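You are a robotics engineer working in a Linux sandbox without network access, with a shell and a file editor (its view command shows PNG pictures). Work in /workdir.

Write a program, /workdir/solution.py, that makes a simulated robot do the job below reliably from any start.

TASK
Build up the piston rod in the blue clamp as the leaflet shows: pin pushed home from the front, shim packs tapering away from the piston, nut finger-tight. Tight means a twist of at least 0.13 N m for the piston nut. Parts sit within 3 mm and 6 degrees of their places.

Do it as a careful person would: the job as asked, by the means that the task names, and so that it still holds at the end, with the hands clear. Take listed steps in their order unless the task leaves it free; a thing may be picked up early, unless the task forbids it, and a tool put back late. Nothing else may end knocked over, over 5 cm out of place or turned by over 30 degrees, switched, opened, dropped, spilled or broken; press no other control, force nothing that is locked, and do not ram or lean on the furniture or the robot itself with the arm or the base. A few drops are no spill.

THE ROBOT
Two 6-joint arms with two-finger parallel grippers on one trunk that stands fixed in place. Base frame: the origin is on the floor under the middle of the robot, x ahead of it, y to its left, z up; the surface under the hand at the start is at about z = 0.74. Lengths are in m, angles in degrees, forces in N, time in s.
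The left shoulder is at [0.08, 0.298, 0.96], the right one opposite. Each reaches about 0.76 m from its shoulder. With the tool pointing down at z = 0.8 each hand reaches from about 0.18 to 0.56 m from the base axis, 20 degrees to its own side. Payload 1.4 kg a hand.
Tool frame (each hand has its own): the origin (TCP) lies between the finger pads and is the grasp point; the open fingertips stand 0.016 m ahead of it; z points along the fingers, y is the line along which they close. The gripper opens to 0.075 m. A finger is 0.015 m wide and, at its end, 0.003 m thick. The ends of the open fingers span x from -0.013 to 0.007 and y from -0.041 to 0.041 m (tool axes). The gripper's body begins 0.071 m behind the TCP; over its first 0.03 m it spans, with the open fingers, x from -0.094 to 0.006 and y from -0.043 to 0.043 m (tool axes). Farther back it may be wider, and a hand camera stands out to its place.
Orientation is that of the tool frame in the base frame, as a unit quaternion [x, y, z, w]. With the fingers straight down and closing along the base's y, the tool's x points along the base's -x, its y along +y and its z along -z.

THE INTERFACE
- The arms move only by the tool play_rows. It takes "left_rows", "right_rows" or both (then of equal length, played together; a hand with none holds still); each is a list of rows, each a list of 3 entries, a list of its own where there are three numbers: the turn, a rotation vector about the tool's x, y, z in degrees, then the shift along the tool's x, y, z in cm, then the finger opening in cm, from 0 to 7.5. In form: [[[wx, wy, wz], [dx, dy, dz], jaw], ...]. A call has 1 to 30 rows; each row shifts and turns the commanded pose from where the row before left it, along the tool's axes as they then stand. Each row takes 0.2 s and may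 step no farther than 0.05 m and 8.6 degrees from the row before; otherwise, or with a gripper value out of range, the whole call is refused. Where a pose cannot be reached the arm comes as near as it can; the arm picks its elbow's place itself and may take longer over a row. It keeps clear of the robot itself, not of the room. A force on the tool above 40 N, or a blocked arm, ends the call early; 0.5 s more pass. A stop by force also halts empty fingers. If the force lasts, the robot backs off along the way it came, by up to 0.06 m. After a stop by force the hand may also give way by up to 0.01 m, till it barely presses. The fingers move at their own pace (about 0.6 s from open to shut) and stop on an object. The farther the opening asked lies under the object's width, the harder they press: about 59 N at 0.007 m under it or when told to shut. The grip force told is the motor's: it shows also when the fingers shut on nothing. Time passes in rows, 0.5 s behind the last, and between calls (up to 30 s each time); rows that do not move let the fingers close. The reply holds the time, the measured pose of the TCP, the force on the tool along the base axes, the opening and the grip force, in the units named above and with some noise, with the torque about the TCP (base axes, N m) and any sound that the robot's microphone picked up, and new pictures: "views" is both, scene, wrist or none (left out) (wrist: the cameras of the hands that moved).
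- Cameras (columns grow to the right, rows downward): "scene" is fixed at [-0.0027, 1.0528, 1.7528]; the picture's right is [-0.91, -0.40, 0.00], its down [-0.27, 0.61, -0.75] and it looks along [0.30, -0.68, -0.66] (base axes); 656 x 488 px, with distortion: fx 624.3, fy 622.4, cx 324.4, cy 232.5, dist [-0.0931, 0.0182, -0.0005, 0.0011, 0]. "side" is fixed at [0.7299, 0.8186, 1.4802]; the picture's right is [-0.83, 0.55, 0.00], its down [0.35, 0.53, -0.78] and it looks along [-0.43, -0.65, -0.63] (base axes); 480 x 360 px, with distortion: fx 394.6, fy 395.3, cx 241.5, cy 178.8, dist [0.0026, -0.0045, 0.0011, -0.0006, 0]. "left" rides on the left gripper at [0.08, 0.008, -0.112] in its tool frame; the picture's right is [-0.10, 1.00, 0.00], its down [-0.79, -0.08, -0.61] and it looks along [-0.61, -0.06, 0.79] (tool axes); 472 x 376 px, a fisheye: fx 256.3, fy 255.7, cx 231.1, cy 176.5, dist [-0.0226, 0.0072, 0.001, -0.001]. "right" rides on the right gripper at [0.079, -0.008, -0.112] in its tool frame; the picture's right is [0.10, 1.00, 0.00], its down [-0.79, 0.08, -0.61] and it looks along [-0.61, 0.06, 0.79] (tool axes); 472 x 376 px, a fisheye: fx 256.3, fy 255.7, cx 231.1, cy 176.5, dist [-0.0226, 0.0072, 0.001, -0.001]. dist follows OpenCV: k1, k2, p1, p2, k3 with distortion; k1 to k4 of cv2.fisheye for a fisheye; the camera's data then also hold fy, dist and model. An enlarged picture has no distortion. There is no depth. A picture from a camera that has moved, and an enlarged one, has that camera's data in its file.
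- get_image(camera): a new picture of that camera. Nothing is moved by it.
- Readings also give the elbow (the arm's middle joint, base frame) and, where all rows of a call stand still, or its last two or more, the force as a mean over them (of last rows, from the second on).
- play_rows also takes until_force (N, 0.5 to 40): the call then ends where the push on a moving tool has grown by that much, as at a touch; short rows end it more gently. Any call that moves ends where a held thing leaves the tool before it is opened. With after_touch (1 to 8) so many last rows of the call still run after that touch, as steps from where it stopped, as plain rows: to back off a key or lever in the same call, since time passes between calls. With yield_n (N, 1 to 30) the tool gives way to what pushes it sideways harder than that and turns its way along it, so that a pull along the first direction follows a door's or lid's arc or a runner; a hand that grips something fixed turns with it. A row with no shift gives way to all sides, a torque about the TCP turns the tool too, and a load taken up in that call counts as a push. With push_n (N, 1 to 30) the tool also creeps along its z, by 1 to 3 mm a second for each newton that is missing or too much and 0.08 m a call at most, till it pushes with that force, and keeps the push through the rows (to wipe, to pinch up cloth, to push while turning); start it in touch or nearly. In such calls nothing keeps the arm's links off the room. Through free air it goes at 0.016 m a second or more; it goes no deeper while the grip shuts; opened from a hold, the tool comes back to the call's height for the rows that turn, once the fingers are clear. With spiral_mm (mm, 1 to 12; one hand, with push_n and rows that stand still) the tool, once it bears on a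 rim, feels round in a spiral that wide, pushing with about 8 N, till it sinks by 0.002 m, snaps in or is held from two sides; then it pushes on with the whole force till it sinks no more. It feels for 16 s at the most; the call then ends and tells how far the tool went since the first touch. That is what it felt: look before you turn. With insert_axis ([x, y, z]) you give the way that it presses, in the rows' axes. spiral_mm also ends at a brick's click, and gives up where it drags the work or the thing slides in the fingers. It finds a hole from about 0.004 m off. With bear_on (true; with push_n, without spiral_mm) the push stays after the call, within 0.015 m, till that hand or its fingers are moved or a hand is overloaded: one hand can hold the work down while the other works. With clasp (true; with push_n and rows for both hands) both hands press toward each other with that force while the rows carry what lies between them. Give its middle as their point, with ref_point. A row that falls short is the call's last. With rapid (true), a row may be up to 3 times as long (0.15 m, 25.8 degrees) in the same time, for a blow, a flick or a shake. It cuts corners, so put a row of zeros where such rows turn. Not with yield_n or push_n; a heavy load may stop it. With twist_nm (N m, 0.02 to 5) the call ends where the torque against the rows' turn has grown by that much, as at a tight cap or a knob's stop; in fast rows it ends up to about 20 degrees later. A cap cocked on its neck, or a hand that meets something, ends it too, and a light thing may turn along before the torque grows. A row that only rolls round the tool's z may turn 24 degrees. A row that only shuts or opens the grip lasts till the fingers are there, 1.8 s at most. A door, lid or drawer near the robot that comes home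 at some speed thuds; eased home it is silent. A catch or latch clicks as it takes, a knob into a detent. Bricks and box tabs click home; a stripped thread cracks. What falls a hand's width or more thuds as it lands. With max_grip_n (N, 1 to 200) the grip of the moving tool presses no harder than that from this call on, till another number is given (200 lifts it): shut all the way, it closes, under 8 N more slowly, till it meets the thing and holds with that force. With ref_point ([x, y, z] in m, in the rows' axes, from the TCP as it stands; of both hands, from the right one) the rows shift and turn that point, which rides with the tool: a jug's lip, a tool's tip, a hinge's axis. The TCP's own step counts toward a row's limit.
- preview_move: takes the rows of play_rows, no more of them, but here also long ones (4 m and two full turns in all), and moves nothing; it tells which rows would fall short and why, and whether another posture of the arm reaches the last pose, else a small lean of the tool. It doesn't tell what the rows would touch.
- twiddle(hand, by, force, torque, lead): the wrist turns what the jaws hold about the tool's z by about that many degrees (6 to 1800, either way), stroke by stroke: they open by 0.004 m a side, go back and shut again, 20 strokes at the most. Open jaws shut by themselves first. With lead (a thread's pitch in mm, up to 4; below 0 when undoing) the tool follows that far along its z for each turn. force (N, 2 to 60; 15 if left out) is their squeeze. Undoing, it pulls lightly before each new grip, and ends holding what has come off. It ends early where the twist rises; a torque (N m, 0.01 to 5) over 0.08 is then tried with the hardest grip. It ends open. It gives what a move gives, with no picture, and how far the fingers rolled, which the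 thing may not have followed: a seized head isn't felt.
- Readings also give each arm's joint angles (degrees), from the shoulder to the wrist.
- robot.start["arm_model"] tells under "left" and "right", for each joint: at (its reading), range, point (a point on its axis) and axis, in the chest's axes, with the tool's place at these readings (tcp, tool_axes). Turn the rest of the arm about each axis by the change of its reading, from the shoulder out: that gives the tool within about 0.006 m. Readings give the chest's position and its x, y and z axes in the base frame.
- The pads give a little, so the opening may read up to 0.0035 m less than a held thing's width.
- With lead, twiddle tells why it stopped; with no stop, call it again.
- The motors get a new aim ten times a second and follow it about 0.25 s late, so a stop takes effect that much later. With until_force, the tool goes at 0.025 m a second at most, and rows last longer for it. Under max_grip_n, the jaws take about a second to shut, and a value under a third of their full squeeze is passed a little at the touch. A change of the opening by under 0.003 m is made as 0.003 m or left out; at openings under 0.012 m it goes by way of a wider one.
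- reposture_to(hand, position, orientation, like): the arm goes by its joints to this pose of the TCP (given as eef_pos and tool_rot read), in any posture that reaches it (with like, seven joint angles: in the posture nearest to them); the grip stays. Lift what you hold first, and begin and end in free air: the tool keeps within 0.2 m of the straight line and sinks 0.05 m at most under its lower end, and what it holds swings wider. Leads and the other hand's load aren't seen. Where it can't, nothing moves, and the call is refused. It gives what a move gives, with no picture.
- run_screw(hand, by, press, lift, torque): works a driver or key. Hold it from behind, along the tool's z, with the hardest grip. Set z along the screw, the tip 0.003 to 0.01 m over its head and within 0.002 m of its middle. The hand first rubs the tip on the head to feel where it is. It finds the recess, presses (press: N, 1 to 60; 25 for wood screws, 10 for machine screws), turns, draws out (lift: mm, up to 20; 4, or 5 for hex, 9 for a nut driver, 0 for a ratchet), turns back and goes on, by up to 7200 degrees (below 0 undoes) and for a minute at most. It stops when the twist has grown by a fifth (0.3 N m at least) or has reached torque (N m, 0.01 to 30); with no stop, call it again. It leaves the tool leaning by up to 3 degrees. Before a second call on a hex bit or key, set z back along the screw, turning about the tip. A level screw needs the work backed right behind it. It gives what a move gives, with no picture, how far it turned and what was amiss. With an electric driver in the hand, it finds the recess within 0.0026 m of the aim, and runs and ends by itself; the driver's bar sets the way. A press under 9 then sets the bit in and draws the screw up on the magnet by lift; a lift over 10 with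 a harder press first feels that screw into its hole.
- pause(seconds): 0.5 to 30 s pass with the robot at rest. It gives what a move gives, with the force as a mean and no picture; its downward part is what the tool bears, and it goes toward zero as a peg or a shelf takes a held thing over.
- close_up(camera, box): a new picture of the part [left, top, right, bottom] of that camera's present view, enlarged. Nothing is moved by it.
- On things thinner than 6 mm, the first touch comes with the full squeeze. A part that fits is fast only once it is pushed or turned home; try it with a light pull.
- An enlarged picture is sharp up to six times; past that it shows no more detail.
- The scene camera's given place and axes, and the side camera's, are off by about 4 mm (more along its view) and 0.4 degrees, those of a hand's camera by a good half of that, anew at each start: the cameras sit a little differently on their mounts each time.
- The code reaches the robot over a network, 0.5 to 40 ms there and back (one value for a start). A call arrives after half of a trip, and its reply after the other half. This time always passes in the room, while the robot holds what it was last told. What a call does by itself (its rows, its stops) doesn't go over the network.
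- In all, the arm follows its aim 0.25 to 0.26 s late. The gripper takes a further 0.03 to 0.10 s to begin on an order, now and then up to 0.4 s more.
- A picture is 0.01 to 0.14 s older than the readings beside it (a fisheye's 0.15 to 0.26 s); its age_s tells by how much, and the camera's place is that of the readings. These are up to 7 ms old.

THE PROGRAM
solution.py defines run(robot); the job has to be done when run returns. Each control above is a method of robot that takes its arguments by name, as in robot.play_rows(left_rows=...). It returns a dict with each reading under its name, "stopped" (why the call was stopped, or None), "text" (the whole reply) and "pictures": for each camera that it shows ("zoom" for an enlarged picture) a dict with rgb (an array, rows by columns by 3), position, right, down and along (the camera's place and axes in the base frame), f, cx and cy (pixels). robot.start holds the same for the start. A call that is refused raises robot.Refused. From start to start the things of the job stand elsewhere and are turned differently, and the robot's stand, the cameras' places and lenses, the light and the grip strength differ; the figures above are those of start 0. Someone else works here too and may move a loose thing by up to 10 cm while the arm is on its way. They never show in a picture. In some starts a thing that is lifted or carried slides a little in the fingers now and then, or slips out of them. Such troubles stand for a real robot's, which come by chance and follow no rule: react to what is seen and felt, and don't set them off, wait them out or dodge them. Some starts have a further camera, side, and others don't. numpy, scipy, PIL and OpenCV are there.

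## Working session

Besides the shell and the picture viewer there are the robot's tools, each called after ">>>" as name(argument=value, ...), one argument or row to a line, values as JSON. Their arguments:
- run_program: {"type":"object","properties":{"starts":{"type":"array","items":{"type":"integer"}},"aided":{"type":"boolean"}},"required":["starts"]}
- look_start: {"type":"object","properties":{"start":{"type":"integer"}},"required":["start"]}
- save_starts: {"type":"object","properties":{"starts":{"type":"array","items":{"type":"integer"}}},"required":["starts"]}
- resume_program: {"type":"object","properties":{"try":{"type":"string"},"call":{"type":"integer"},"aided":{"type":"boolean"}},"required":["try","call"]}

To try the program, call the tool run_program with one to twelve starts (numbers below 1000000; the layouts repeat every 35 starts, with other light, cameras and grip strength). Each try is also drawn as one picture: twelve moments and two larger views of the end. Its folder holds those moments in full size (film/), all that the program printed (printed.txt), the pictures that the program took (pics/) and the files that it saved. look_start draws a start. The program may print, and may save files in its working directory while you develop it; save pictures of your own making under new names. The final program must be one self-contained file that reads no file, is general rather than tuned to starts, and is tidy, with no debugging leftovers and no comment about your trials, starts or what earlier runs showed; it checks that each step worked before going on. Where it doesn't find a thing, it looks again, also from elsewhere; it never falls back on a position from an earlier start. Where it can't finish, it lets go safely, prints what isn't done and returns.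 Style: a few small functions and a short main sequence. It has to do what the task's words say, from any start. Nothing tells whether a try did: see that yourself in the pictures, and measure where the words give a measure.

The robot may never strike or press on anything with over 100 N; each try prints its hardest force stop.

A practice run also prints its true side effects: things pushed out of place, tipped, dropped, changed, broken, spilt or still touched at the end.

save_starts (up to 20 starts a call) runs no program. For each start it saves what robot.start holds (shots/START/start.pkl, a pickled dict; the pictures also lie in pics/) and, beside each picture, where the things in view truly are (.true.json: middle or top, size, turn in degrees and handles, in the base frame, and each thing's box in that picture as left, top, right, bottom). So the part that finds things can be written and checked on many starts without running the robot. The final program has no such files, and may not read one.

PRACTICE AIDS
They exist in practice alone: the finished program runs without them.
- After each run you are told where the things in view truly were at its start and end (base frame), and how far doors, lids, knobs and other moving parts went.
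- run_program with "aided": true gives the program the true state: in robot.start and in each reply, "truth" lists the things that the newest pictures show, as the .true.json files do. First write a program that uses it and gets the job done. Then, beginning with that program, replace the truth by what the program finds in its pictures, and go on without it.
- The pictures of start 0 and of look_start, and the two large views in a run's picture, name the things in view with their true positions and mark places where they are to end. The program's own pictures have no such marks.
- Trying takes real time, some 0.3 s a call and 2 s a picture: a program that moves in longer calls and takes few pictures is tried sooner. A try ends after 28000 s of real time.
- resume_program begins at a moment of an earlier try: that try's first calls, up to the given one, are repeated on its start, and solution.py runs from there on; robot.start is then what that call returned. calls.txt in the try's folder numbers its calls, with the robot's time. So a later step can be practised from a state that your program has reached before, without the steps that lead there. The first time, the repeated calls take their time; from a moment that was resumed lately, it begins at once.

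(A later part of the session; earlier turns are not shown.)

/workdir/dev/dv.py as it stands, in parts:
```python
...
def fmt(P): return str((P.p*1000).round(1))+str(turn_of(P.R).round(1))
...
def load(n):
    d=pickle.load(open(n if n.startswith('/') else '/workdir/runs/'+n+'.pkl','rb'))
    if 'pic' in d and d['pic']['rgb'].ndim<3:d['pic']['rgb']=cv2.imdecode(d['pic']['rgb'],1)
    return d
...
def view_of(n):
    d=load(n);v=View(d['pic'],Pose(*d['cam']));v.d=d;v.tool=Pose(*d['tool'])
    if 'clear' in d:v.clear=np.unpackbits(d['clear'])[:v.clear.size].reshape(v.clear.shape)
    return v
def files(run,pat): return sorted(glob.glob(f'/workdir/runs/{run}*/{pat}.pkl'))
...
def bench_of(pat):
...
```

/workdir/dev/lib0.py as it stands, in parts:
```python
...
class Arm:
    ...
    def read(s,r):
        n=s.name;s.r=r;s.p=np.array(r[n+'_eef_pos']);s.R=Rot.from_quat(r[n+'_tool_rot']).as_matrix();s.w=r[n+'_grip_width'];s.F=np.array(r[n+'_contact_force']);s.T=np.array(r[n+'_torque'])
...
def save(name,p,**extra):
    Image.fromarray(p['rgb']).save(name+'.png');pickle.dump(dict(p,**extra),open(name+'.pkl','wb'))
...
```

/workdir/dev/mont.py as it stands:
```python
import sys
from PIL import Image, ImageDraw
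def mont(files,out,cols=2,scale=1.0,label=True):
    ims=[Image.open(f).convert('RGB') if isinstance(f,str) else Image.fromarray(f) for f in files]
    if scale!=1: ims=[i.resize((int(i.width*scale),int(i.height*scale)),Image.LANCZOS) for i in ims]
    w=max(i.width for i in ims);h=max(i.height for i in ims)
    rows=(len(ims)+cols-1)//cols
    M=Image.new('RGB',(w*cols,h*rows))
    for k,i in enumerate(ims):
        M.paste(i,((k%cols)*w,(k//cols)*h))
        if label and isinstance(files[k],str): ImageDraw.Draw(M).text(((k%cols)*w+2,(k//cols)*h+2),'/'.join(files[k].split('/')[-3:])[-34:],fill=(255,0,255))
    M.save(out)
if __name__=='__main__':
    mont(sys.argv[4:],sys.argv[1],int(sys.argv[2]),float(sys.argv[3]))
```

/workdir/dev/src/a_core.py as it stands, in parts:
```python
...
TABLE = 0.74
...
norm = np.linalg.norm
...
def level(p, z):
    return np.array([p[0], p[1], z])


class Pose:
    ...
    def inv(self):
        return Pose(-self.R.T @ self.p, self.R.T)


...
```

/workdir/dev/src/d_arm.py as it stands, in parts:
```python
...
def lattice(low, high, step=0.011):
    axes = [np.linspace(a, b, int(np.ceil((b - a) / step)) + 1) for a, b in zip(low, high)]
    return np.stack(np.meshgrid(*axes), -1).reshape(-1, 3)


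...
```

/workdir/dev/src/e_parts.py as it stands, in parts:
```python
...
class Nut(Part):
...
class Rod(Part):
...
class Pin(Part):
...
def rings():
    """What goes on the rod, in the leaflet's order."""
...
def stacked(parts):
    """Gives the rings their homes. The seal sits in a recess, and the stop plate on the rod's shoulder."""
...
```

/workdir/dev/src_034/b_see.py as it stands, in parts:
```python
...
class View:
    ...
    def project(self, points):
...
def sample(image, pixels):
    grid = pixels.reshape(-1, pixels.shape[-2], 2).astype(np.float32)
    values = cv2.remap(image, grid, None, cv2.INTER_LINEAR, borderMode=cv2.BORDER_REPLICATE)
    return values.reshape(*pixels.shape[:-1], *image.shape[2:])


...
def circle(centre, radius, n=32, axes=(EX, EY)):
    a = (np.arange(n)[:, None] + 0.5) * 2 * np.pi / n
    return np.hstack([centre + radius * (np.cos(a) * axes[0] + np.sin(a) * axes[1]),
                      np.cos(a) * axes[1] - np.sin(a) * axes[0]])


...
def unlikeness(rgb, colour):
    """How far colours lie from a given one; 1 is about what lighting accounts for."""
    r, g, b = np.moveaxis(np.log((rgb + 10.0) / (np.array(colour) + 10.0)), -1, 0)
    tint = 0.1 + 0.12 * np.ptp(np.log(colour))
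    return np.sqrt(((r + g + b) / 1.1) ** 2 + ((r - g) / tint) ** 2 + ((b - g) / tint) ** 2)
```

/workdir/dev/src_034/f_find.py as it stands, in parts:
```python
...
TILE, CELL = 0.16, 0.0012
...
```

```bash
cd /workdir/runs; grep -h "FELL\|ROUND\|PINCH" 036_start*/log.txt | grep -v PINCH | cut -c1-150 | head -120; ls 036_start2 | head -80 | tr '\n' ' '
```

```text
ROUND 0 #239 t=284 real=491 cpu=61
FELL rod ([0.332, 0.167, 0.748], 91, -79.0, [0.736, 0.761])
FELL medium silver shims ([0.443, -0.094, 0.751], 0, -91.0, [0.75, 0.752])
FELL large blue shims ([0.523, -0.215, 0.755], 180, -103.0, [0.754, 0.756])
FELL stop plate ([0.514, -0.212, 0.752], 0, -75.0, [0.75, 0.754])
ROUND 1 #574 t=638 real=1247 cpu=77
FELL nut washer None
FELL seal head ([0.483, 0.171, 0.751], 0, 173.0, [0.74, 0.762])
ROUND 2 #687 t=769 real=1397 cpu=87
FELL spring ([0.306, -0.15, 0.751], 90, -20.0, [0.736, 0.767])
FELL seal keeper ([0.494, -0.057, 0.745], 13, -81.0, [0.739, 0.751])
FELL nut None
ROUND 3 #801 t=889 real=1530 cpu=91
FELL small blue shims ([0.392, 0.035, 0.764], 90, 5.0, [0.748, 0.779])
FELL bump washer ([0.512, -0.012, 0.741], 0, -80.0, [0.74, 0.743])
FELL small silver shims None
ROUND 0 #177 t=221 real=406 cpu=58
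FELL pin ([0.272, 0.168, 0.751], 35, 94.0, [0.736, 0.766])
FELL rod ([0.492, 0.22, 0.757], 87, -137.0, [0.74, 0.775])
FELL end cover ([0.486, 0.388, 0.746], 0, -120.0, [0.74, 0.752])
FELL spring ([0.287, 0.003, 0.751], 90, 85.0, [0.736, 0.767])
ROUND 1 #315 t=371 real=592 cpu=63
FELL small silver shims None
FELL seal head None
FELL bump washer None
FELL piston None
ROUND 2 #450 t=509 real=754 cpu=66
FELL stop plate None
FELL medium silver shims None
FELL nut None
FELL large silver shims None
ROUND 3 #591 t=651 real=919 cpu=74
FELL seal keeper None
FELL rod seal None
FELL small blue shims None
ROUND 0 #222 t=259 real=470 cpu=59
FELL rod ([0.57, 0.198, 0.764], 89, -87.0, [0.75, 0.778])
FELL spring collar ([0.495, 0.483, 0.744], 0, 54.0, [0.74, 0.749])
FELL nut washer None
FELL small blue shims ([0.536, 0.103, 0.814], 90, -108.0, [0.798, 0.83])
ROUND 1 #385 t=425 real=668 cpu=67
FELL medium silver shims ([0.389, -0.12, 0.751], 0, -56.0, [0.75, 0.752])
FELL spring ([0.418, 0.146, 0.755], 0, -53.0, [0.74, 0.77])
FELL end cover ([0.42, 0.094, 0.746], 0, -160.0, [0.74, 0.752])
FELL large silver shims ([0.538, -0.047, 0.747], 20, -56.0, [0.74, 0.754])
ROUND 2 #620 t=670 real=1033 cpu=74
FELL bump washer ([0.523, 0.049, 0.749], 157, 60.0, [0.737, 0.76])
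FELL rod seal ([0.533, 0.152, 0.806], 0, 34.0, [0.802, 0.811])
FELL large blue shims ([0.541, -0.045, 0.747], 19, -59.0, [0.74, 0.753])
FELL small silver shims None
ROUND 3 #740 t=799 real=1174 cpu=78
FELL nut None
FELL seal head ([0.684, 0.193, 0.76], 90, 138.0, [0.737, 0.783])
FELL seal keeper ([0.449, -0.14, 0.758], 23, -62.0, [0.749, 0.766])
ROUND 0 #757 t=904 real=1310 cpu=260
FELL rod seal ([0.455, -0.197, 0.754], 180, 52.0, [0.75, 0.759])
FELL spring ([0.47, 0.331, 0.765], 0, 60.0, [0.75, 0.78])
ROUND 1 #916 t=1086 real=1547 cpu=272
FELL stop plate ([0.399, -0.222, 0.752], 0, -106.0, [0.75, 0.754])
FELL small blue shims ([0.488, -0.088, 0.741], 0, -75.0, [0.74, 0.742])
FELL seal head ([0.32, 0.135, 0.76], 150, -114.0, [0.736, 0.783])
FELL bump rubber ([0.419, 0.423, 0.756], 108, 94.0, [0.728, 0.785])
ROUND 2 #1082 t=1284 real=1749 cpu=280
FELL large blue shims ([0.425, -0.069, 0.741], 0, -105.0, [0.74, 0.742])
FELL end cover ([0.278, 0.142, 0.756], 153, -165.0, [0.738, 0.773])
FELL seal keeper ([0.48, 0.078, 0.741], 180, 168.0, [0.74, 0.743])
FELL large silver shims ([0.425, -0.069, 0.741], 0, -105.0, [0.74, 0.742])
ROUND 3 #1303 t=1521 real=1984 cpu=288
FELL nut washer None
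FELL small silver shims None
FELL bump washer None
ROUND 0 #179 t=222 real=400 cpu=57
FELL pin ([0.407, 0.088, 0.755], 6, -98.0, [0.739, 0.77])
FELL rod ([0.581, 0.241, 0.766], 102, 163.0, [0.729, 0.802])
FELL bump rubber ([0.555, 0.238, 0.755], 0, 11.0, [0.74, 0.77])
FELL piston ([0.5, 0.18, 0.747], 0, -43.0, [0.74, 0.754])
ROUND 1 #303 t=360 real=577 cpu=61
FELL seal head ([-0.401, -2.421, 0.02], 90, -106.0, [-0.007, 0.047])
FELL large blue shims ([0.529, -0.042, 0.741], 0, -82.0, [0.74, 0.742])
FELL medium silver shims ([0.484, 0.077, 0.803], 0, -89.0, [0.802, 0.804])
FELL small blue shims ([0.565, -0.119, 0.751], 0, -83.0, [0.75, 0.752])
ROUND 2 #582 t=653 real=941 cpu=71
FELL end cover ([0.367, 0.045, 0.746], 0, 42.0, [0.74, 0.752])
FELL nut None
FELL seal keeper ([0.446, -0.084, 0.751], 0, -91.0, [0.75, 0.753])
FELL rod seal ([0.522, 0.073, 0.756], 0, -82.0, [0.752, 0.761])
ROUND 3 #732 t=821 real=1157 cpu=78
FELL spring ([0.47, 0.093, 0.813], 90, -125.0, [0.798, 0.828])
FELL large silver shims ([0.506, 0.031, 0.756], 170, -9.0, [0.751, 0.761])
FELL stop plate ([0.513, -0.195, 0.76], 36, -89.0, [0.746, 0.774])
ROUND 0 #260 t=315 real=536 cpu=66
FELL nut None
FELL piston ([0.361, 0.057, 0.747], 0, -148.0, [0.74, 0.754])
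FELL seal keeper ([0.425, -0.073, 0.741], 0, -67.0, [0.74, 0.743])
FELL bump washer ([0.48, 0.031, 0.932], 27, -81.0, [0.919, 0.944])
ROUND 1 #601 t=722 real=1062 cpu=124
FELL medium silver shims ([0.435, 0.002, 0.753], 0, -72.0, [0.752, 0.754])
FELL large silver shims ([0.493, -0.076, 0.741], 0, -75.0, [0.74, 0.742])
ROUND 2 #928 t=1094 real=1511 cpu=174
FELL small silver shims None
ROUND 3 #1101 t=1274 real=1706 cpu=197
FELL nut washer None
ROUND 0 #273 t=344 real=620 cpu=107
FELL pin ([0.385, 0.111, 0.751], 153, -64.0, [0.736, 0.766])
FELL seal head ([0.631, 0.177, 0.011], 0, 12.0, [0.0, 0.022])
FELL small blue shims ([0.463, -0.063, 0.753], 0, -65.0, [0.752, 0.754])
FELL seal keeper ([0.433, -0.152, 0.741], 0, -77.0, [0.74, 0.743])
ROUND 1 #435 t=536 real=839 cpu=113
FELL end cover ([0.463, -0.158, 0.748], 5, -174.0, [0.739, 0.756])
FELL nut washer None
FELL bump washer ([0.475, -0.112, 0.741], 0, -87.0, [0.74, 0.743])
FELL large blue shims ([0.448, -0.194, 0.744], 10, -69.0, [0.739, 0.749])
ROUND 2 #564 t=678 real=1008 cpu=120
FELL medium silver shims ([0.375, -0.215, 0.751], 0, -97.0, [0.75, 0.752])
FELL large silver shims ([0.445, -0.117, 0.743], 6, -84.0, [0.74, 0.746])
FELL stop plate ([0.487, -0.124, 0.745], 180, 5.0, [0.743, 0.747])
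FELL spring ([0.194, 0.069, 0.751], 90, 62.0, [0.738, 0.765])
ROUND 3 #821 t=944 real=1376 cpu=130
FELL spring collar None
FELL piston None
0004_cal.jpg 0004_cal.pkl 0006_cal.jpg 0006_cal.pkl 0009_cal.jpg 0009_cal.pkl 0012_cal.jpg 0012_cal.pkl 0015_cal.jpg 0015_cal.pkl 0018_cal.jpg 0018_cal.pkl 0021_cal.jpg 0021_cal.pkl 0024_cal.jpg 0024_cal.pkl 0027_cal.jpg 0027_cal.pkl 0031_cal.jpg 0031_cal.pkl 0033_cal.jpg 0033_cal.pkl 0036_cal.jpg 0036_cal.pkl 0039_cal.jpg 0039_cal.pkl 0042_cal.jpg 0042_cal.pkl 0045_cal.jpg 0045_cal.pkl 0048_cal.jpg 0048_cal.pkl 0051_cal.jpg 0051_cal.pkl 0054_cal.jpg 0054_cal.pkl 0058_tile.pkl 0061_tile.pkl 0064_tile.pkl 0067_tile.pkl 0070_tile.pkl 0073_tile.pkl 0076_tile.pkl 0079_tile.pkl 0082_tile.pkl 0086_tile.pkl 0089_tile.pkl 0092_tile.pkl 0095_tile.pkl 0098_tile.pkl 0101_tile.pkl 0105_pin_sight.jpg 0105_pin_sight.pkl 0109_pin_sight.jpg 0109_pin_sight.pkl 0118_pin_hand.jpg 0118_pin_hand.pkl 0120_pin_mark.jpg 0120_pin_mark.pkl 0123_pin_hand.jpg 0123_pin_hand.pkl 0125_pin_mark.jpg 0125_pin_mark.pkl 0143_pin_mark.jpg 0143_pin_mark.pkl 0145_pin_seat.jpg 0145_pin_seat.pkl 0148_rod_sight.jpg 0148_rod_sight.pkl 0152_rod_sight.jpg 0152_rod_sight.pkl 0172_springcollar_sight.jpg 0172_springcollar_sight.pkl 0177_springcollar_sight.jpg 0177_springcollar_sight.pkl 0188_nutwasher_sight.jpg 0188_nutwasher_sight.pkl 0193_nutwasher_sight.jpg 0193_nutwasher_sight.pkl 0207_smallblueshims_sight.jpg 
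```

```bash
cd /workdir/dev; cat > t_diff.py <<'E'
from dv import *
def tiles_of(run):
    F=files(run,'*_tile');V={}
    for f in F:
        V[f.split('/')[-1][:-4]]=f
    return V
def tv(f):
    v=view_of(f);v.target=v.d['point'];return v
if __name__=='__main__':
    run=sys.argv[1];r=int(sys.argv[2]);V=tiles_of(run);names=list(V)
    T,A,N=pickle.load(open(f'/workdir/runs/{run}/round{r}.pk','rb'))
    prev=names[:15] if r==0 else pickle.load(open(f'/workdir/runs/{run}/round{r-1}.pk','rb'))[2]
    ims=[]
    for k in map(int,sys.argv[3:]):
        a,b=tv(V[prev[k]]),tv(V[N[k]]);print(a.target,b.target,fmt(a.pose.inv@b.pose))
        pts=lattice(level(a.target-TILE,.745),level(a.target+TILE,.745),.0008);pts=pts.reshape(int(np.sqrt(len(pts))),-1,3)
        A_,B_=[sample(v.soft,v.project(pts)) for v in (a,b)]
        d=norm(A_-B_,axis=2)
        ims+=[(A_**2).clip(0,255).astype(np.uint8),(B_**2).clip(0,255).astype(np.uint8),np.dstack([(d*80).clip(0,255).astype(np.uint8)]*3)]
    Image.fromarray(np.vstack([np.hstack(ims[i:i+3]) for i in range(0,len(ims),3)])).save('/workdir/tmp/a.jpg',quality=85)
E
python3 t_diff.py 036_start2 2 7 10
```

```text
[0.5  0.08 0.74] [ 0.5  -0.32  0.74] [-430.2  156.5  189.2][  0.8  25.9 -24.2]
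[ 0.5  -0.1   0.74] [ 0.5  -0.1   0.74] [-1.4  3.5  0.6][ 0.6 -0.   0.5]
```

View /workdir/tmp/a.jpg

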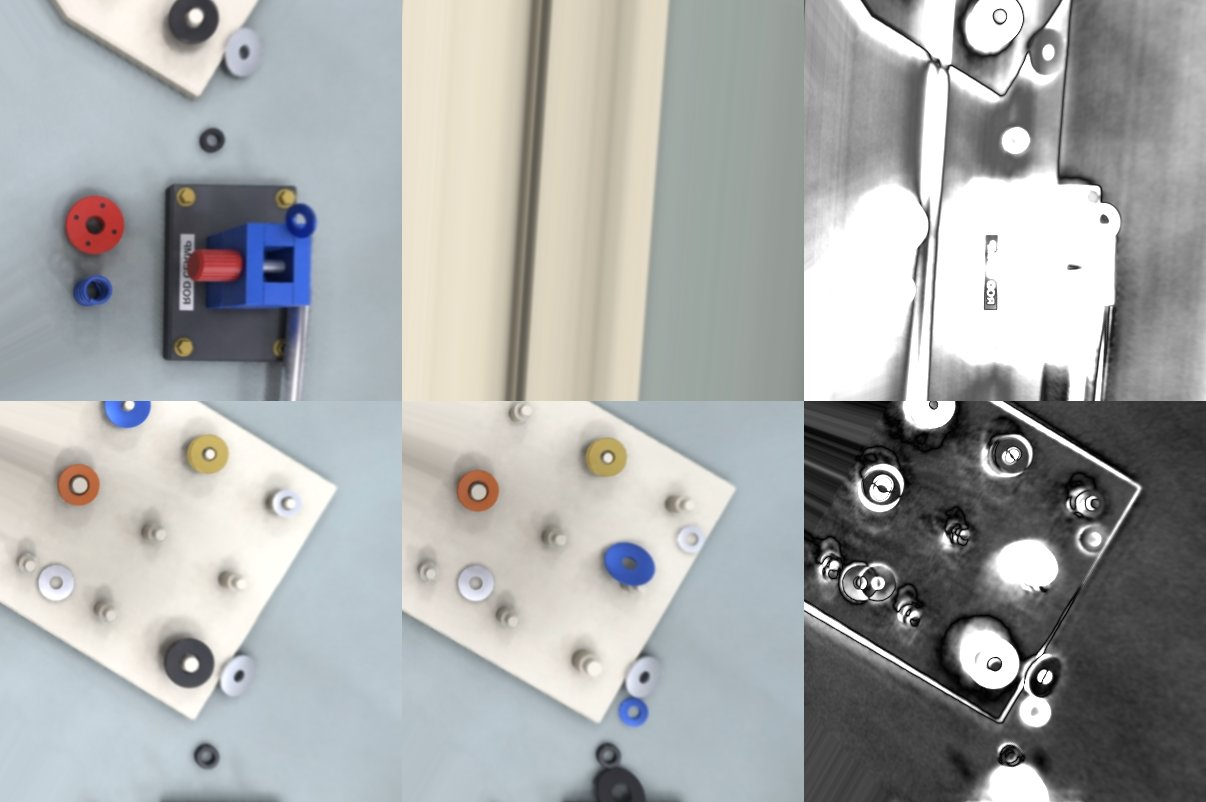

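```bash
cd /workdir/dev; cat > t_x.py <<'E'
from t_diff import *
for run in sorted(glob.glob('/workdir/runs/036*')):
    run=run.split('/')[-1];V=tiles_of(run+'/../'+run)
    for f in sorted(glob.glob(f'/workdir/runs/{run}/round*.pk')):
        T,A,N=pickle.load(open(f,'rb'))
        print(run,f[-4],len(N),end=' | ')
    print()
E
sed -i "s#def files(run,pat).*#def files(run,pat): return sorted(glob.glob(f'/workdir/runs/{run}/{pat}.pkl') or glob.glob(f'/workdir/runs/{run}*/{pat}.pkl'))#" dv.py; python3 t_x.py; grep -n "ROUND" -B6 -A6 ../runs/036_start2/log.txt | sed -n 28,75p | cut -c1-220
```

```text
036_start13 0 15 | 036_start13 1 15 | 036_start13 2 15 | 036_start13 3 15 | 
036_start17 0 15 | 036_start17 1 15 | 036_start17 2 15 | 036_start17 3 15 | 
036_start2 0 15 | 036_start2 1 15 | 036_start2 2 15 | 036_start2 3 15 | 
036_start20 0 15 | 036_start20 1 15 | 036_start20 2 15 | 036_start20 3 15 | 
036_start26 0 15 | 036_start26 1 15 | 036_start26 2 15 | 036_start26 3 15 | 
036_start28 0 15 | 036_start28 1 15 | 036_start28 2 15 | 036_start28 3 15 | 
036_start31 0 15 | 036_start31 1 15 | 036_start31 2 15 | 036_start31 3 15 | 
036_start6 0 15 | 036_start6 1 15 | 036_start6 2 15 | 036_start6 3 15 | 
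--
162- sight [ 0.1  1.3 -0.4][-0.3 -0.7  0.7] 0.9 col 0.6
163- grip #614 err [-1.   0.5 -1.5] rot [-0.2 -0.2  0. ] F [-0.6  0.5 -0.4] w 0.0199 21.0
164- DROP at row 1 of 10
165- dropped near [0.5921, -0.0611, 0.8805]
166-  !#618 play_rows {} STOP injected: the held thing left the tool []
167-TROUBLE it slipped out of the fingers
168:ROUND 2 #620 t=670 real=1033 cpu=74
169-FELL bump washer ([0.523, 0.049, 0.749], 157, 60.0, [0.737, 0.76])
170-FELL rod seal ([0.533, 0.152, 0.806], 0, 34.0, [0.802, 0.811])
171-FELL large blue shims ([0.541, -0.045, 0.747], 19, -59.0, [0.74, 0.753])
172-FELL small silver shims None
173-STASH round2 #667 t=711 real=1081 cpu=75
174-== drop nut #677 t=726 real=1094 cpu=75
--
195- sight [-0.8 -0.1  0.2][ 0.  -0.1  3. ] 1.0 col 2.6
196- grip #733 err [-0.  -0.  -0.9] rot [ 0.3  0.  -0.1] F [0.  0.  0.5] w 0.0311 21.4
197- DROP at row 2 of 10
198- dropped near [0.4988, -0.0498, 0.937]
199-  !#738 play_rows {} STOP injected: the held thing left the tool []
200-TROUBLE it slipped out of the fingers
201:ROUND 3 #740 t=799 real=1174 cpu=78
202-FELL nut None
203-FELL seal head ([0.684, 0.193, 0.76], 90, 138.0, [0.737, 0.783])
204-FELL seal keeper ([0.449, -0.14, 0.758], 23, -62.0, [0.749, 0.766])
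205-STASH round3 #787 t=839 real=1219 cpu=79
206-END #795 t=855 real=1233 cpu=79
```

```bash
cd /workdir/dev; cat > t_news.py <<'E'
from t_diff import *
def overhead(view,z):
    points = lattice(level(view.target - TILE, z), level(view.target + TILE, z), CELL)
    points = points.reshape(int(np.sqrt(len(points))), -1, 3)
    pixels = view.project(points)
    return points, sample(view.soft, pixels), cv2.erode(sample(view.clear, pixels), np.ones((15, 15))) > 0
def new_spots(view,before,part):
    (points,now,seen),(_,then,seen_then)=overhead(view,TABLE+.01),overhead(before,TABLE+.01)
    play=np.ones((7,7))
    change=norm(now-np.clip(now,cv2.erode(then,play),cv2.dilate(then,play)),axis=2)
    like=np.exp(-(unlikeness(now**2-4,part.colour)/3)**2)
    score=cv2.GaussianBlur(np.clip(change-.3,0,1)*like*seen*seen_then,(0,0),part.radius/CELL/1.5)
    peaks=(score==cv2.dilate(score,np.ones((21,21))))&(score>.02)
    return [(s,p,view) for s,p in zip(score[peaks],points[peaks])]
def cases():
  for run in sorted(glob.glob('/workdir/runs/036*')):
    run=run.split('/')[-1];V=tiles_of(run);names=list(V)
    for r in range(4):
        T,A,N=pickle.load(open(f'/workdir/runs/{run}/round{r}.pk','rb'))
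        prev=names[:15] if r==0 else pickle.load(open(f'/workdir/runs/{run}/round{r-1}.pk','rb'))[2]
        b=bench_of(f'{run}/state_round{r}.pk')
        old=[tv(V[n]) for n in prev];new=[tv(V[n]) for n in N]
        fresh={p.name:p for p in [Rod(),Pin(),*stacked(rings()),Nut()]}
        for name,t in T.items(): yield run,r,b,old,new,fresh[name],t
if __name__=='__main__':
  for run,r,b,old,new,part,t in cases():
    S=sorted((s for o,n in zip(old,new) for s in new_spots(n,o,part)),key=lambda s:-s[0]);U=[]
    for s in S:
        if all(norm(s[1]-u[1])>.025 for u in U):U.append(s)
    d=[norm((u[1]-t['centre'])[:2]) for u in U] if t else []
    k=next((i for i,x in enumerate(d) if x<(.11 if part.name=='rod' else .035)),None)
    print(run[9:],r,part.name,'rank',k,'of',len(U),[round(float(u[0]),2) for u in U[:5]],t and t['tilt'],t and t['centre'][2])
E
python3 t_news.py
```

```text
13 0 rod rank 0 of 269 [0.97, 0.96, 0.96, 0.95, 0.93] 91 0.748
13 0 medium silver shims rank 28 of 141 [0.9, 0.88, 0.88, 0.87, 0.86] 0 0.751
13 0 large blue shims rank 8 of 91 [0.72, 0.32, 0.26, 0.24, 0.23] 180 0.755
13 0 stop plate rank 0 of 117 [0.37, 0.36, 0.32, 0.32, 0.31] 0 0.752
13 1 nut washer rank None of 253 [0.89, 0.78, 0.75, 0.61, 0.6] None None
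13 1 seal head rank 25 of 125 [0.97, 0.97, 0.97, 0.97, 0.96] 0 0.751
13 2 spring rank 0 of 168 [0.67, 0.59, 0.52, 0.51, 0.51] 90 0.751
13 2 seal keeper rank 0 of 91 [0.46, 0.32, 0.31, 0.31, 0.28] 13 0.745
13 2 nut rank None of 155 [0.54, 0.36, 0.34, 0.31, 0.3] None None
13 3 small blue shims rank 3 of 142 [0.4, 0.39, 0.38, 0.37, 0.37] 90 0.764
13 3 bump washer rank 0 of 89 [0.65, 0.65, 0.5, 0.49, 0.47] 0 0.741
13 3 small silver shims rank None of 180 [0.94, 0.93, 0.93, 0.93, 0.93] None None
17 0 pin rank None of 103 [0.81, 0.8, 0.08, 0.07, 0.07] 35 0.751
17 0 rod rank 0 of 229 [0.96, 0.96, 0.94, 0.93, 0.92] 87 0.757
17 0 end cover rank 0 of 52 [0.61, 0.37, 0.09, 0.08, 0.07] 0 0.746
17 0 spring rank 0 of 161 [0.77, 0.56, 0.56, 0.55, 0.55] 90 0.751
17 1 small silver shims rank None of 207 [0.95, 0.9, 0.88, 0.87, 0.83] None None
17 1 seal head rank None of 120 [0.81, 0.79, 0.7, 0.64, 0.62] None None
17 1 bump washer rank None of 106 [0.64, 0.6, 0.34, 0.32, 0.29] None None
17 1 piston rank None of 114 [0.77, 0.64, 0.6, 0.6, 0.54] None None
17 2 stop plate rank None of 134 [0.57, 0.44, 0.36, 0.35, 0.35] None None
17 2 medium silver shims rank None of 157 [0.93, 0.93, 0.93, 0.93, 0.92] None None
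17 2 nut rank None of 188 [0.66, 0.53, 0.3, 0.29, 0.28] None None
17 2 large silver shims rank None of 124 [0.93, 0.93, 0.93, 0.92, 0.92] None None
17 3 seal keeper rank None of 126 [0.53, 0.27, 0.26, 0.26, 0.26] None None
17 3 rod seal rank None of 161 [0.73, 0.73, 0.73, 0.73, 0.72] None None
17 3 small blue shims rank None of 178 [0.73, 0.4, 0.36, 0.35, 0.35] None None
2 0 rod rank 47 of 281 [0.98, 0.98, 0.98, 0.98, 0.98] 89 0.764
2 0 spring collar rank 52 of 175 [0.96, 0.96, 0.95, 0.95, 0.95] 0 0.744
2 0 nut washer rank None of 211 [0.85, 0.81, 0.73, 0.71, 0.65] None None
2 0 small blue shims rank 1 of 177 [0.52, 0.52, 0.42, 0.35, 0.34] 90 0.814
2 1 medium silver shims rank 62 of 127 [0.98, 0.98, 0.97, 0.97, 0.97] 0 0.751
2 1 spring rank 0 of 149 [0.83, 0.44, 0.44, 0.44, 0.43] 0 0.755
2 1 end cover rank 0 of 48 [0.65, 0.1, 0.09, 0.09, 0.09] 0 0.746
2 1 large silver shims rank 37 of 98 [0.97, 0.97, 0.96, 0.92, 0.9] 20 0.747
2 2 bump washer rank 0 of 94 [0.7, 0.44, 0.28, 0.28, 0.27] 157 0.749
2 2 rod seal rank None of 134 [0.53, 0.52, 0.51, 0.51, 0.5] 0 0.806
2 2 large blue shims rank 2 of 101 [0.67, 0.44, 0.27, 0.26, 0.24] 19 0.747
2 2 small silver shims rank None of 182 [0.98, 0.98, 0.97, 0.97, 0.97] None None
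2 3 nut rank None of 168 [0.61, 0.45, 0.3, 0.3, 0.28] None None
2 3 seal head rank 15 of 78 [0.97, 0.97, 0.97, 0.96, 0.94] 90 0.76
2 3 seal keeper rank 0 of 101 [0.52, 0.36, 0.32, 0.3, 0.3] 23 0.758
20 0 rod seal rank 13 of 158 [0.68, 0.68, 0.67, 0.63, 0.56] 180 0.754
20 0 spring rank 0 of 159 [0.58, 0.44, 0.42, 0.42, 0.39] 0 0.765
20 1 stop plate rank 1 of 105 [0.78, 0.73, 0.39, 0.34, 0.32] 0 0.752
20 1 small blue shims rank 0 of 121 [0.54, 0.27, 0.26, 0.24, 0.24] 0 0.741
20 1 seal head rank 1 of 87 [0.55, 0.53, 0.51, 0.5, 0.5] 150 0.76
20 1 bump rubber rank 0 of 89 [0.6, 0.59, 0.42, 0.39, 0.39] 108 0.756
20 2 large blue shims rank 17 of 96 [0.58, 0.24, 0.24, 0.24, 0.22] 0 0.741
20 2 end cover rank 0 of 63 [0.53, 0.34, 0.17, 0.1, 0.09] 153 0.756
20 2 seal keeper rank 0 of 102 [0.59, 0.38, 0.37, 0.36, 0.35] 180 0.741
20 2 large silver shims rank 8 of 96 [0.9, 0.88, 0.76, 0.73, 0.69] 0 0.741
20 3 nut washer rank None of 181 [0.91, 0.83, 0.66, 0.48, 0.46] None None
20 3 small silver shims rank None of 157 [0.77, 0.76, 0.75, 0.75, 0.72] None None
20 3 bump washer rank None of 82 [0.78, 0.45, 0.42, 0.35, 0.33] None None
26 0 pin rank 0 of 107 [0.77, 0.11, 0.1, 0.1, 0.09] 6 0.755
26 0 rod rank 2 of 282 [0.95, 0.94, 0.94, 0.93, 0.93] 102 0.766
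26 0 bump rubber rank 0 of 118 [0.72, 0.39, 0.36, 0.36, 0.35] 0 0.755
26 0 piston rank 0 of 114 [0.86, 0.82, 0.78, 0.76, 0.66] 0 0.747
26 1 seal head rank None of 110 [0.8, 0.79, 0.74, 0.73, 0.72] 90 0.02
26 1 large blue shims rank 0 of 111 [0.66, 0.36, 0.35, 0.35, 0.3] 0 0.741
26 1 medium silver shims rank 28 of 158 [0.82, 0.81, 0.79, 0.75, 0.75] 0 0.803
26 1 small blue shims rank 1 of 173 [0.83, 0.44, 0.39, 0.37, 0.36] 0 0.751
26 2 end cover rank 0 of 35 [0.63, 0.16, 0.06, 0.05, 0.05] 0 0.746
26 2 nut rank None of 127 [0.58, 0.53, 0.26, 0.25, 0.23] None None
26 2 seal keeper rank 0 of 67 [0.54, 0.41, 0.28, 0.21, 0.21] 0 0.751
26 2 rod seal rank 60 of 114 [0.68, 0.64, 0.63, 0.62, 0.62] 0 0.756
26 3 spring rank 47 of 159 [0.54, 0.51, 0.48, 0.47, 0.46] 90 0.813
26 3 large silver shims rank 10 of 105 [0.74, 0.73, 0.72, 0.71, 0.7] 170 0.756
26 3 stop plate rank 0 of 98 [0.6, 0.24, 0.22, 0.21, 0.21] 36 0.76
28 0 nut rank None of 200 [0.63, 0.58, 0.43, 0.38, 0.38] None None
28 0 piston rank 0 of 109 [0.78, 0.75, 0.74, 0.72, 0.72] 0 0.747
28 0 seal keeper rank 0 of 128 [0.7, 0.4, 0.36, 0.36, 0.35] 0 0.741
28 0 bump washer rank 36 of 112 [0.61, 0.57, 0.52, 0.43, 0.38] 27 0.932
28 1 medium silver shims rank 27 of 196 [0.89, 0.83, 0.82, 0.81, 0.8] 0 0.753
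28 1 large silver shims rank 14 of 153 [0.85, 0.82, 0.81, 0.8, 0.8] 0 0.741
28 2 small silver shims rank None of 202 [0.91, 0.76, 0.75, 0.72, 0.71] None None
28 3 nut washer rank None of 223 [0.69, 0.58, 0.57, 0.57, 0.56] None None
31 0 pin rank 0 of 92 [0.83, 0.28, 0.17, 0.09, 0.07] 153 0.751
31 0 seal head rank None of 104 [0.94, 0.93, 0.93, 0.91, 0.91] 0 0.011
31 0 small blue shims rank 0 of 153 [0.61, 0.41, 0.32, 0.31, 0.31] 0 0.753
31 0 seal keeper rank 0 of 106 [0.56, 0.34, 0.3, 0.3, 0.3] 0 0.741
31 1 end cover rank 0 of 50 [0.57, 0.13, 0.11, 0.1, 0.1] 5 0.748
31 1 nut washer rank None of 231 [0.85, 0.8, 0.64, 0.61, 0.61] None None
31 1 bump washer rank 1 of 112 [0.76, 0.69, 0.6, 0.58, 0.57] 0 0.741
31 1 large blue shims rank 0 of 115 [0.53, 0.32, 0.3, 0.29, 0.28] 10 0.744
31 2 medium silver shims rank 75 of 149 [0.95, 0.95, 0.94, 0.94, 0.94] 0 0.751
31 2 large silver shims rank 41 of 116 [0.94, 0.94, 0.94, 0.94, 0.94] 6 0.743
31 2 stop plate rank 34 of 124 [0.44, 0.44, 0.42, 0.41, 0.41] 180 0.745
31 2 spring rank 0 of 167 [0.66, 0.49, 0.49, 0.48, 0.47] 90 0.751
31 3 spring collar rank None of 162 [0.94, 0.94, 0.94, 0.94, 0.93] None None
31 3 piston rank None of 98 [0.93, 0.93, 0.89, 0.75, 0.74] None None
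31 3 bump rubber rank None of 115 [0.55, 0.55, 0.55, 0.54, 0.53] None None
6 0 bump rubber rank 1 of 138 [0.52, 0.45, 0.37, 0.35, 0.32] 108 0.756
6 0 small silver shims rank None of 249 [0.89, 0.87, 0.87, 0.86, 0.8] None None
6 0 rod seal rank None of 199 [0.65, 0.64, 0.58, 0.51, 0.49] 90 0.013
6 0 bump washer rank 0 of 138 [0.62, 0.58, 0.44, 0.34, 0.33] 180 0.741
6 1 nut washer rank None of 265 [0.72, 0.63, 0.6, 0.59, 0.59] None None
6 1 large silver shims rank 63 of 145 [0.96, 0.96, 0.96, 0.95, 0.95] 0 0.751
6 1 spring rank 0 of 222 [0.65, 0.55, 0.55, 0.54, 0.52] 90 0.751
6 1 stop plate rank 0 of 159 [0.43, 0.35, 0.34, 0.31, 0.31] 165 0.758
6 2 seal keeper rank None of 156 [0.58, 0.46, 0.32, 0.27, 0.27] None None
6 2 small blue shims rank None of 222 [0.55, 0.36, 0.32, 0.32, 0.32] None None
6 2 spring collar rank None of 192 [0.96, 0.94, 0.92, 0.91, 0.9] None None
6 2 end cover rank None of 91 [0.53, 0.43, 0.16, 0.07, 0.07] None None
6 3 large blue shims rank None of 84 [0.69, 0.39, 0.35, 0.35, 0.34] None None
6 3 seal head rank None of 76 [0.95, 0.93, 0.93, 0.85, 0.78] None None
```

```bash
cd /workdir/dev; cat > t_x.py <<'E'
from t_news import *
rows=[]
for run,r,b,old,new,part,t in cases():
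    if (run[9:],r,part.name) in [('2',1,'medium silver shims'),('31',2,'large silver shims'),('13',1,'seal head')]:
        S=max((s for o,n in zip(old,new) for s in new_spots(n,o,part)),key=lambda s:s[0]);k=new.index(S[2]);print(S[:2],k,fmt(old[k].pose.inv@new[k].pose))
        A,B=overhead(old[k],.75)[1],overhead(new[k],.75)[1]
        rows.append(np.hstack([A**2,B**2,(B-A)*60+128]).clip(0,255).astype(np.uint8))
Image.fromarray(np.vstack(rows)).save('/workdir/tmp/a.jpg',quality=85)
E
python3 t_x.py
```

```text
(np.float64(0.9693154709521615), array([ 0.5461, -0.0488,  0.75  ])) 7 [ 5.4 -1.5  3.8][-0.6 -0.3  0.1]
(np.float64(0.9773102975976212), array([ 0.66  , -0.0263,  0.75  ])) 10 [1.7 0.8 1.6][ 0.  -0.1 -0.1]
(np.float64(0.9446467337645895), array([0.3418, 0.6452, 0.75  ])) 0 [-1.7  0.9  1.7][ 0.   0.4 -0. ]
```

View /workdir/tmp/a.jpg

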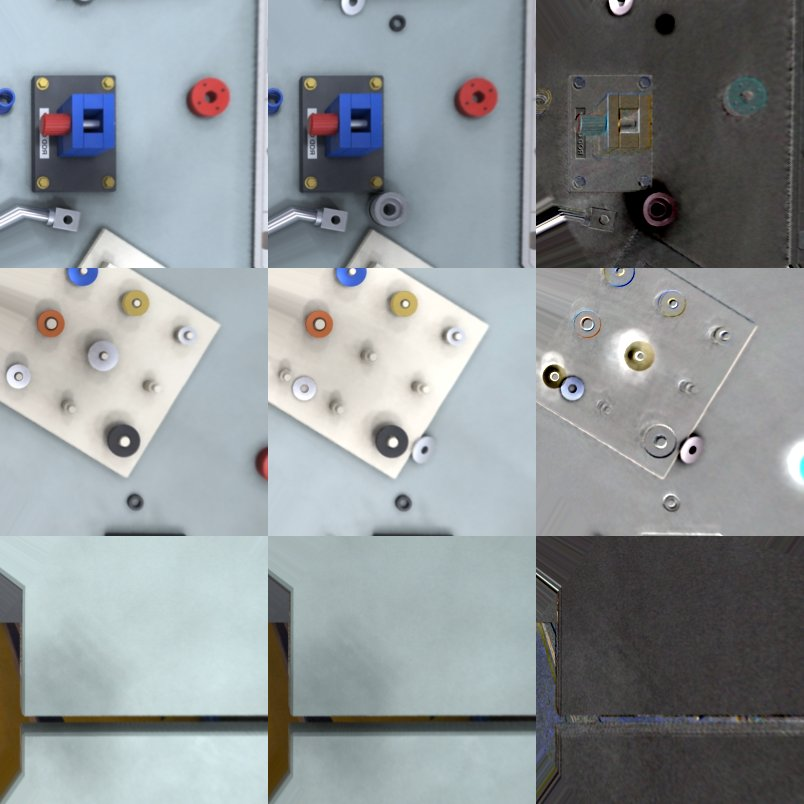

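```bash
cd /workdir/dev; python3 - <<'E'
s=open('t_news.py').read()
s=s.replace("    play=np.ones((7,7))\n","    play=np.ones((7,7));then=then*np.median((now/then)[seen],0)\n")
s=s[:s.index("if __name__")]+'''
if __name__=='__main__':
  out=[]
  for run,r,b,old,new,part,t in cases():
    if not t or t['centre'][2]<.7:continue
    S=sorted((s for o,n in zip(old,new) for s in new_spots(n,o,part)),key=lambda s:-s[0]);U=[]
    for s in S:
        if all(norm(s[1]-u[1])>.025 for u in U):U.append(s)
    d=[norm((u[1]-t['centre'])[:2]) for u in U]
    k=next((i for i,x in enumerate(d) if x<(.11 if part.name=='rod' else .035)),None)
    out.append(k)
    if k is None or k>2:print(run[9:],r,part.name,'rank',k,'of',len(U),[round(float(u[0]),2) for u in U[:4]],k and round(float(U[k][0]),2),t['tilt'],t['centre'][2])
  print(out)
'''
open('t_news.py','w').write(s)
E
python3 t_news.py
```

```text
13 0 medium silver shims rank 11 of 25 [0.82, 0.81, 0.8, 0.76] 0.41 0 0.751
13 0 large blue shims rank 4 of 19 [0.71, 0.33, 0.28, 0.19] 0.18 180 0.755
17 0 pin rank None of 19 [0.81, 0.79, 0.08, 0.07] None 35 0.751
2 1 medium silver shims rank 5 of 12 [0.97, 0.86, 0.71, 0.64] 0.46 0 0.751
2 1 large silver shims rank 3 of 12 [0.94, 0.75, 0.61, 0.54] 0.54 20 0.747
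2 2 rod seal rank None of 20 [0.44, 0.43, 0.4, 0.39] None 0 0.806
20 0 rod seal rank 3 of 17 [0.6, 0.57, 0.47, 0.44] 0.44 180 0.754
20 2 large blue shims rank 4 of 14 [0.59, 0.24, 0.22, 0.16] 0.14 0 0.741
26 2 rod seal rank 7 of 17 [0.63, 0.54, 0.44, 0.42] 0.26 0 0.756
26 3 spring rank 5 of 11 [0.5, 0.47, 0.32, 0.27] 0.22 90 0.813
28 0 bump washer rank 7 of 18 [0.61, 0.57, 0.53, 0.35] 0.21 27 0.932
28 1 medium silver shims rank 3 of 12 [0.9, 0.72, 0.56, 0.45] 0.45 0 0.753
31 2 medium silver shims rank 4 of 13 [0.67, 0.64, 0.41, 0.4] 0.33 0 0.751
[0, 11, 4, 0, 0, 0, 0, 0, 0, None, 1, 0, 0, 0, 1, 0, 5, 0, 0, 3, 0, None, 2, 0, 0, 3, 0, 1, 0, 0, 0, 4, 0, 0, 1, 0, 2, 0, 0, 0, 2, 1, 0, 0, 7, 5, 1, 0, 0, 0, 7, 3, 1, 0, 0, 0, 0, 1, 0, 4, 0, 1, 0, 1, 0, 2, 0, 0]
```

```bash
cd /workdir/dev; python3 - <<'E'
s=open('t_news.py').read()
i=s.index('def new_spots');j=s.index('def cases')
s=s[:i]+'''import os
W=float(os.environ.get('W',.2));REF=int(os.environ.get('REF',1))
def new_spots(view,before,part):
    (points,now,seen),(_,then,seen_then)=overhead(view,TABLE+.01),overhead(before,TABLE+.01)
    play=np.ones((7,7));then=then*np.median((now/then)[seen],0)
    change=norm(now-np.clip(now,cv2.erode(then,play),cv2.dilate(then,play)),axis=2)
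    plain=cv2.medianBlur((now*15).astype(np.uint8),51)/15
    odd=np.clip(norm(now-plain,axis=2)-.3,0,1)*(W+REF*np.clip(change-.3,0,1))
    like=np.exp(-(unlikeness(now**2-4,part.colour)/3)**2)
    score=cv2.GaussianBlur(odd*like*seen,(0,0),max(part.radius,.012)/CELL/1.5)
    peaks=(score==cv2.dilate(score,np.ones((21,21))))&(score>.02)
    return [(s,p,view) for s,p in zip(score[peaks],points[peaks])]
'''+s[j:]
s=s.replace("k>2:","k>2 and REF:")
open('t_news.py','w').write(s)
E
W=.1 python3 t_news.py & REF=0 W=1 python3 t_news.py | tail -1; wait
```

```text
13 0 medium silver shims rank 6 of 84 [0.83, 0.72, 0.71, 0.57] 0.43 0 0.751
13 0 large blue shims rank 9 of 50 [0.77, 0.29, 0.25, 0.25] 0.13 180 0.755
17 0 pin rank None of 13 [0.86, 0.82, 0.09, 0.06] None 35 0.751
2 0 small blue shims rank 5 of 64 [0.49, 0.39, 0.33, 0.33] 0.27 90 0.814
2 2 rod seal rank None of 82 [0.47, 0.37, 0.3, 0.28] None 0 0.806
2 2 large blue shims rank 3 of 36 [0.72, 0.48, 0.32, 0.31] 0.31 19 0.747
26 0 piston rank 3 of 76 [0.71, 0.68, 0.65, 0.6] 0.6 0 0.747
26 2 rod seal rank 4 of 97 [0.42, 0.4, 0.38, 0.34] 0.3 0 0.756
26 3 spring rank 9 of 108 [0.51, 0.28, 0.22, 0.18] 0.06 90 0.813
28 0 bump washer rank 5 of 69 [0.63, 0.51, 0.47, 0.3] 0.26 27 0.932
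[0, 6, 9, 0, 0, 0, 0, 0, 0, None, 0, 0, 0, 1, 0, 5, 2, 0, 0, 0, 0, None, 3, 0, 0, 0, 0, 1, 0, 0, 0, 1, 0, 0, 0, 0, 0, 0, 3, 0, 0, 1, 0, 0, 4, 9, 0, 0, 0, 0, 5, 1, 0, 0, 0, 0, 0, 0, 0, 1, 0, 1, 0, 0, 0, 0, 0, 0]
[11, 29, None, 2, None, 3, 1, 8, 5, None, 38, 0, 1, 17, 15, 1, 28, 1, 0, 20, 2, 74, 5, 2, 1, 29, 5, 1, 4, 4, 3, 24, 0, 1, 0, 1, 1, 0, 30, 2, 46, 6, 0, 1, 53, 3, 15, 1, 0, 0, None, 3, 0, 0, 1, 1, 0, 0, 4, 14, 4, 19, 5, 0, 5, 27, 6, 1]
```

```bash
cd /workdir/dev; cat > t_x.py <<'E'
from t_news import *
rows=[]
for run,r,b,old,new,part,t in cases():
    if (run[9:],r,part.name) in [('17',0,'pin'),('2',2,'rod seal'),('26',3,'spring'),('13',0,'large blue shims')]:
        c=np.array(t['centre']);S=sorted((s for o,n in zip(old,new) for s in new_spots(n,o,part)),key=lambda s:-s[0]);print(c,[(round(float(s[0]),2),s[1][:2].round(3).tolist()) for s in S[:3]])
        v=min(new,key=lambda v:norm(v.target-c));im=v.rgb.copy();cv2.circle(im,tuple(v.project(c).astype(int).tolist()),30,(255,255,0),1);rows.append(cv2.resize(im,(330,330)))
Image.fromarray(np.hstack(rows)).save('/workdir/tmp/a.jpg',quality=85)
E
python3 t_x.py
```

```text
[ 0.523 -0.215  0.755] [(0.84, [0.469, -0.16]), (0.76, [0.47, -0.168]), (0.67, [0.471, -0.169])]
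[0.272 0.168 0.751] [(0.94, [0.481, 0.391]), (0.93, [0.484, 0.383]), (0.89, [0.307, 0.169])]
[0.533 0.152 0.806] [(0.52, [0.569, 0.14]), (0.4, [0.516, 0.058]), (0.4, [0.569, 0.153])]
[0.47  0.093 0.813] [(0.56, [0.499, 0.037]), (0.38, [0.508, 0.03]), (0.31, [0.434, -0.244])]
```

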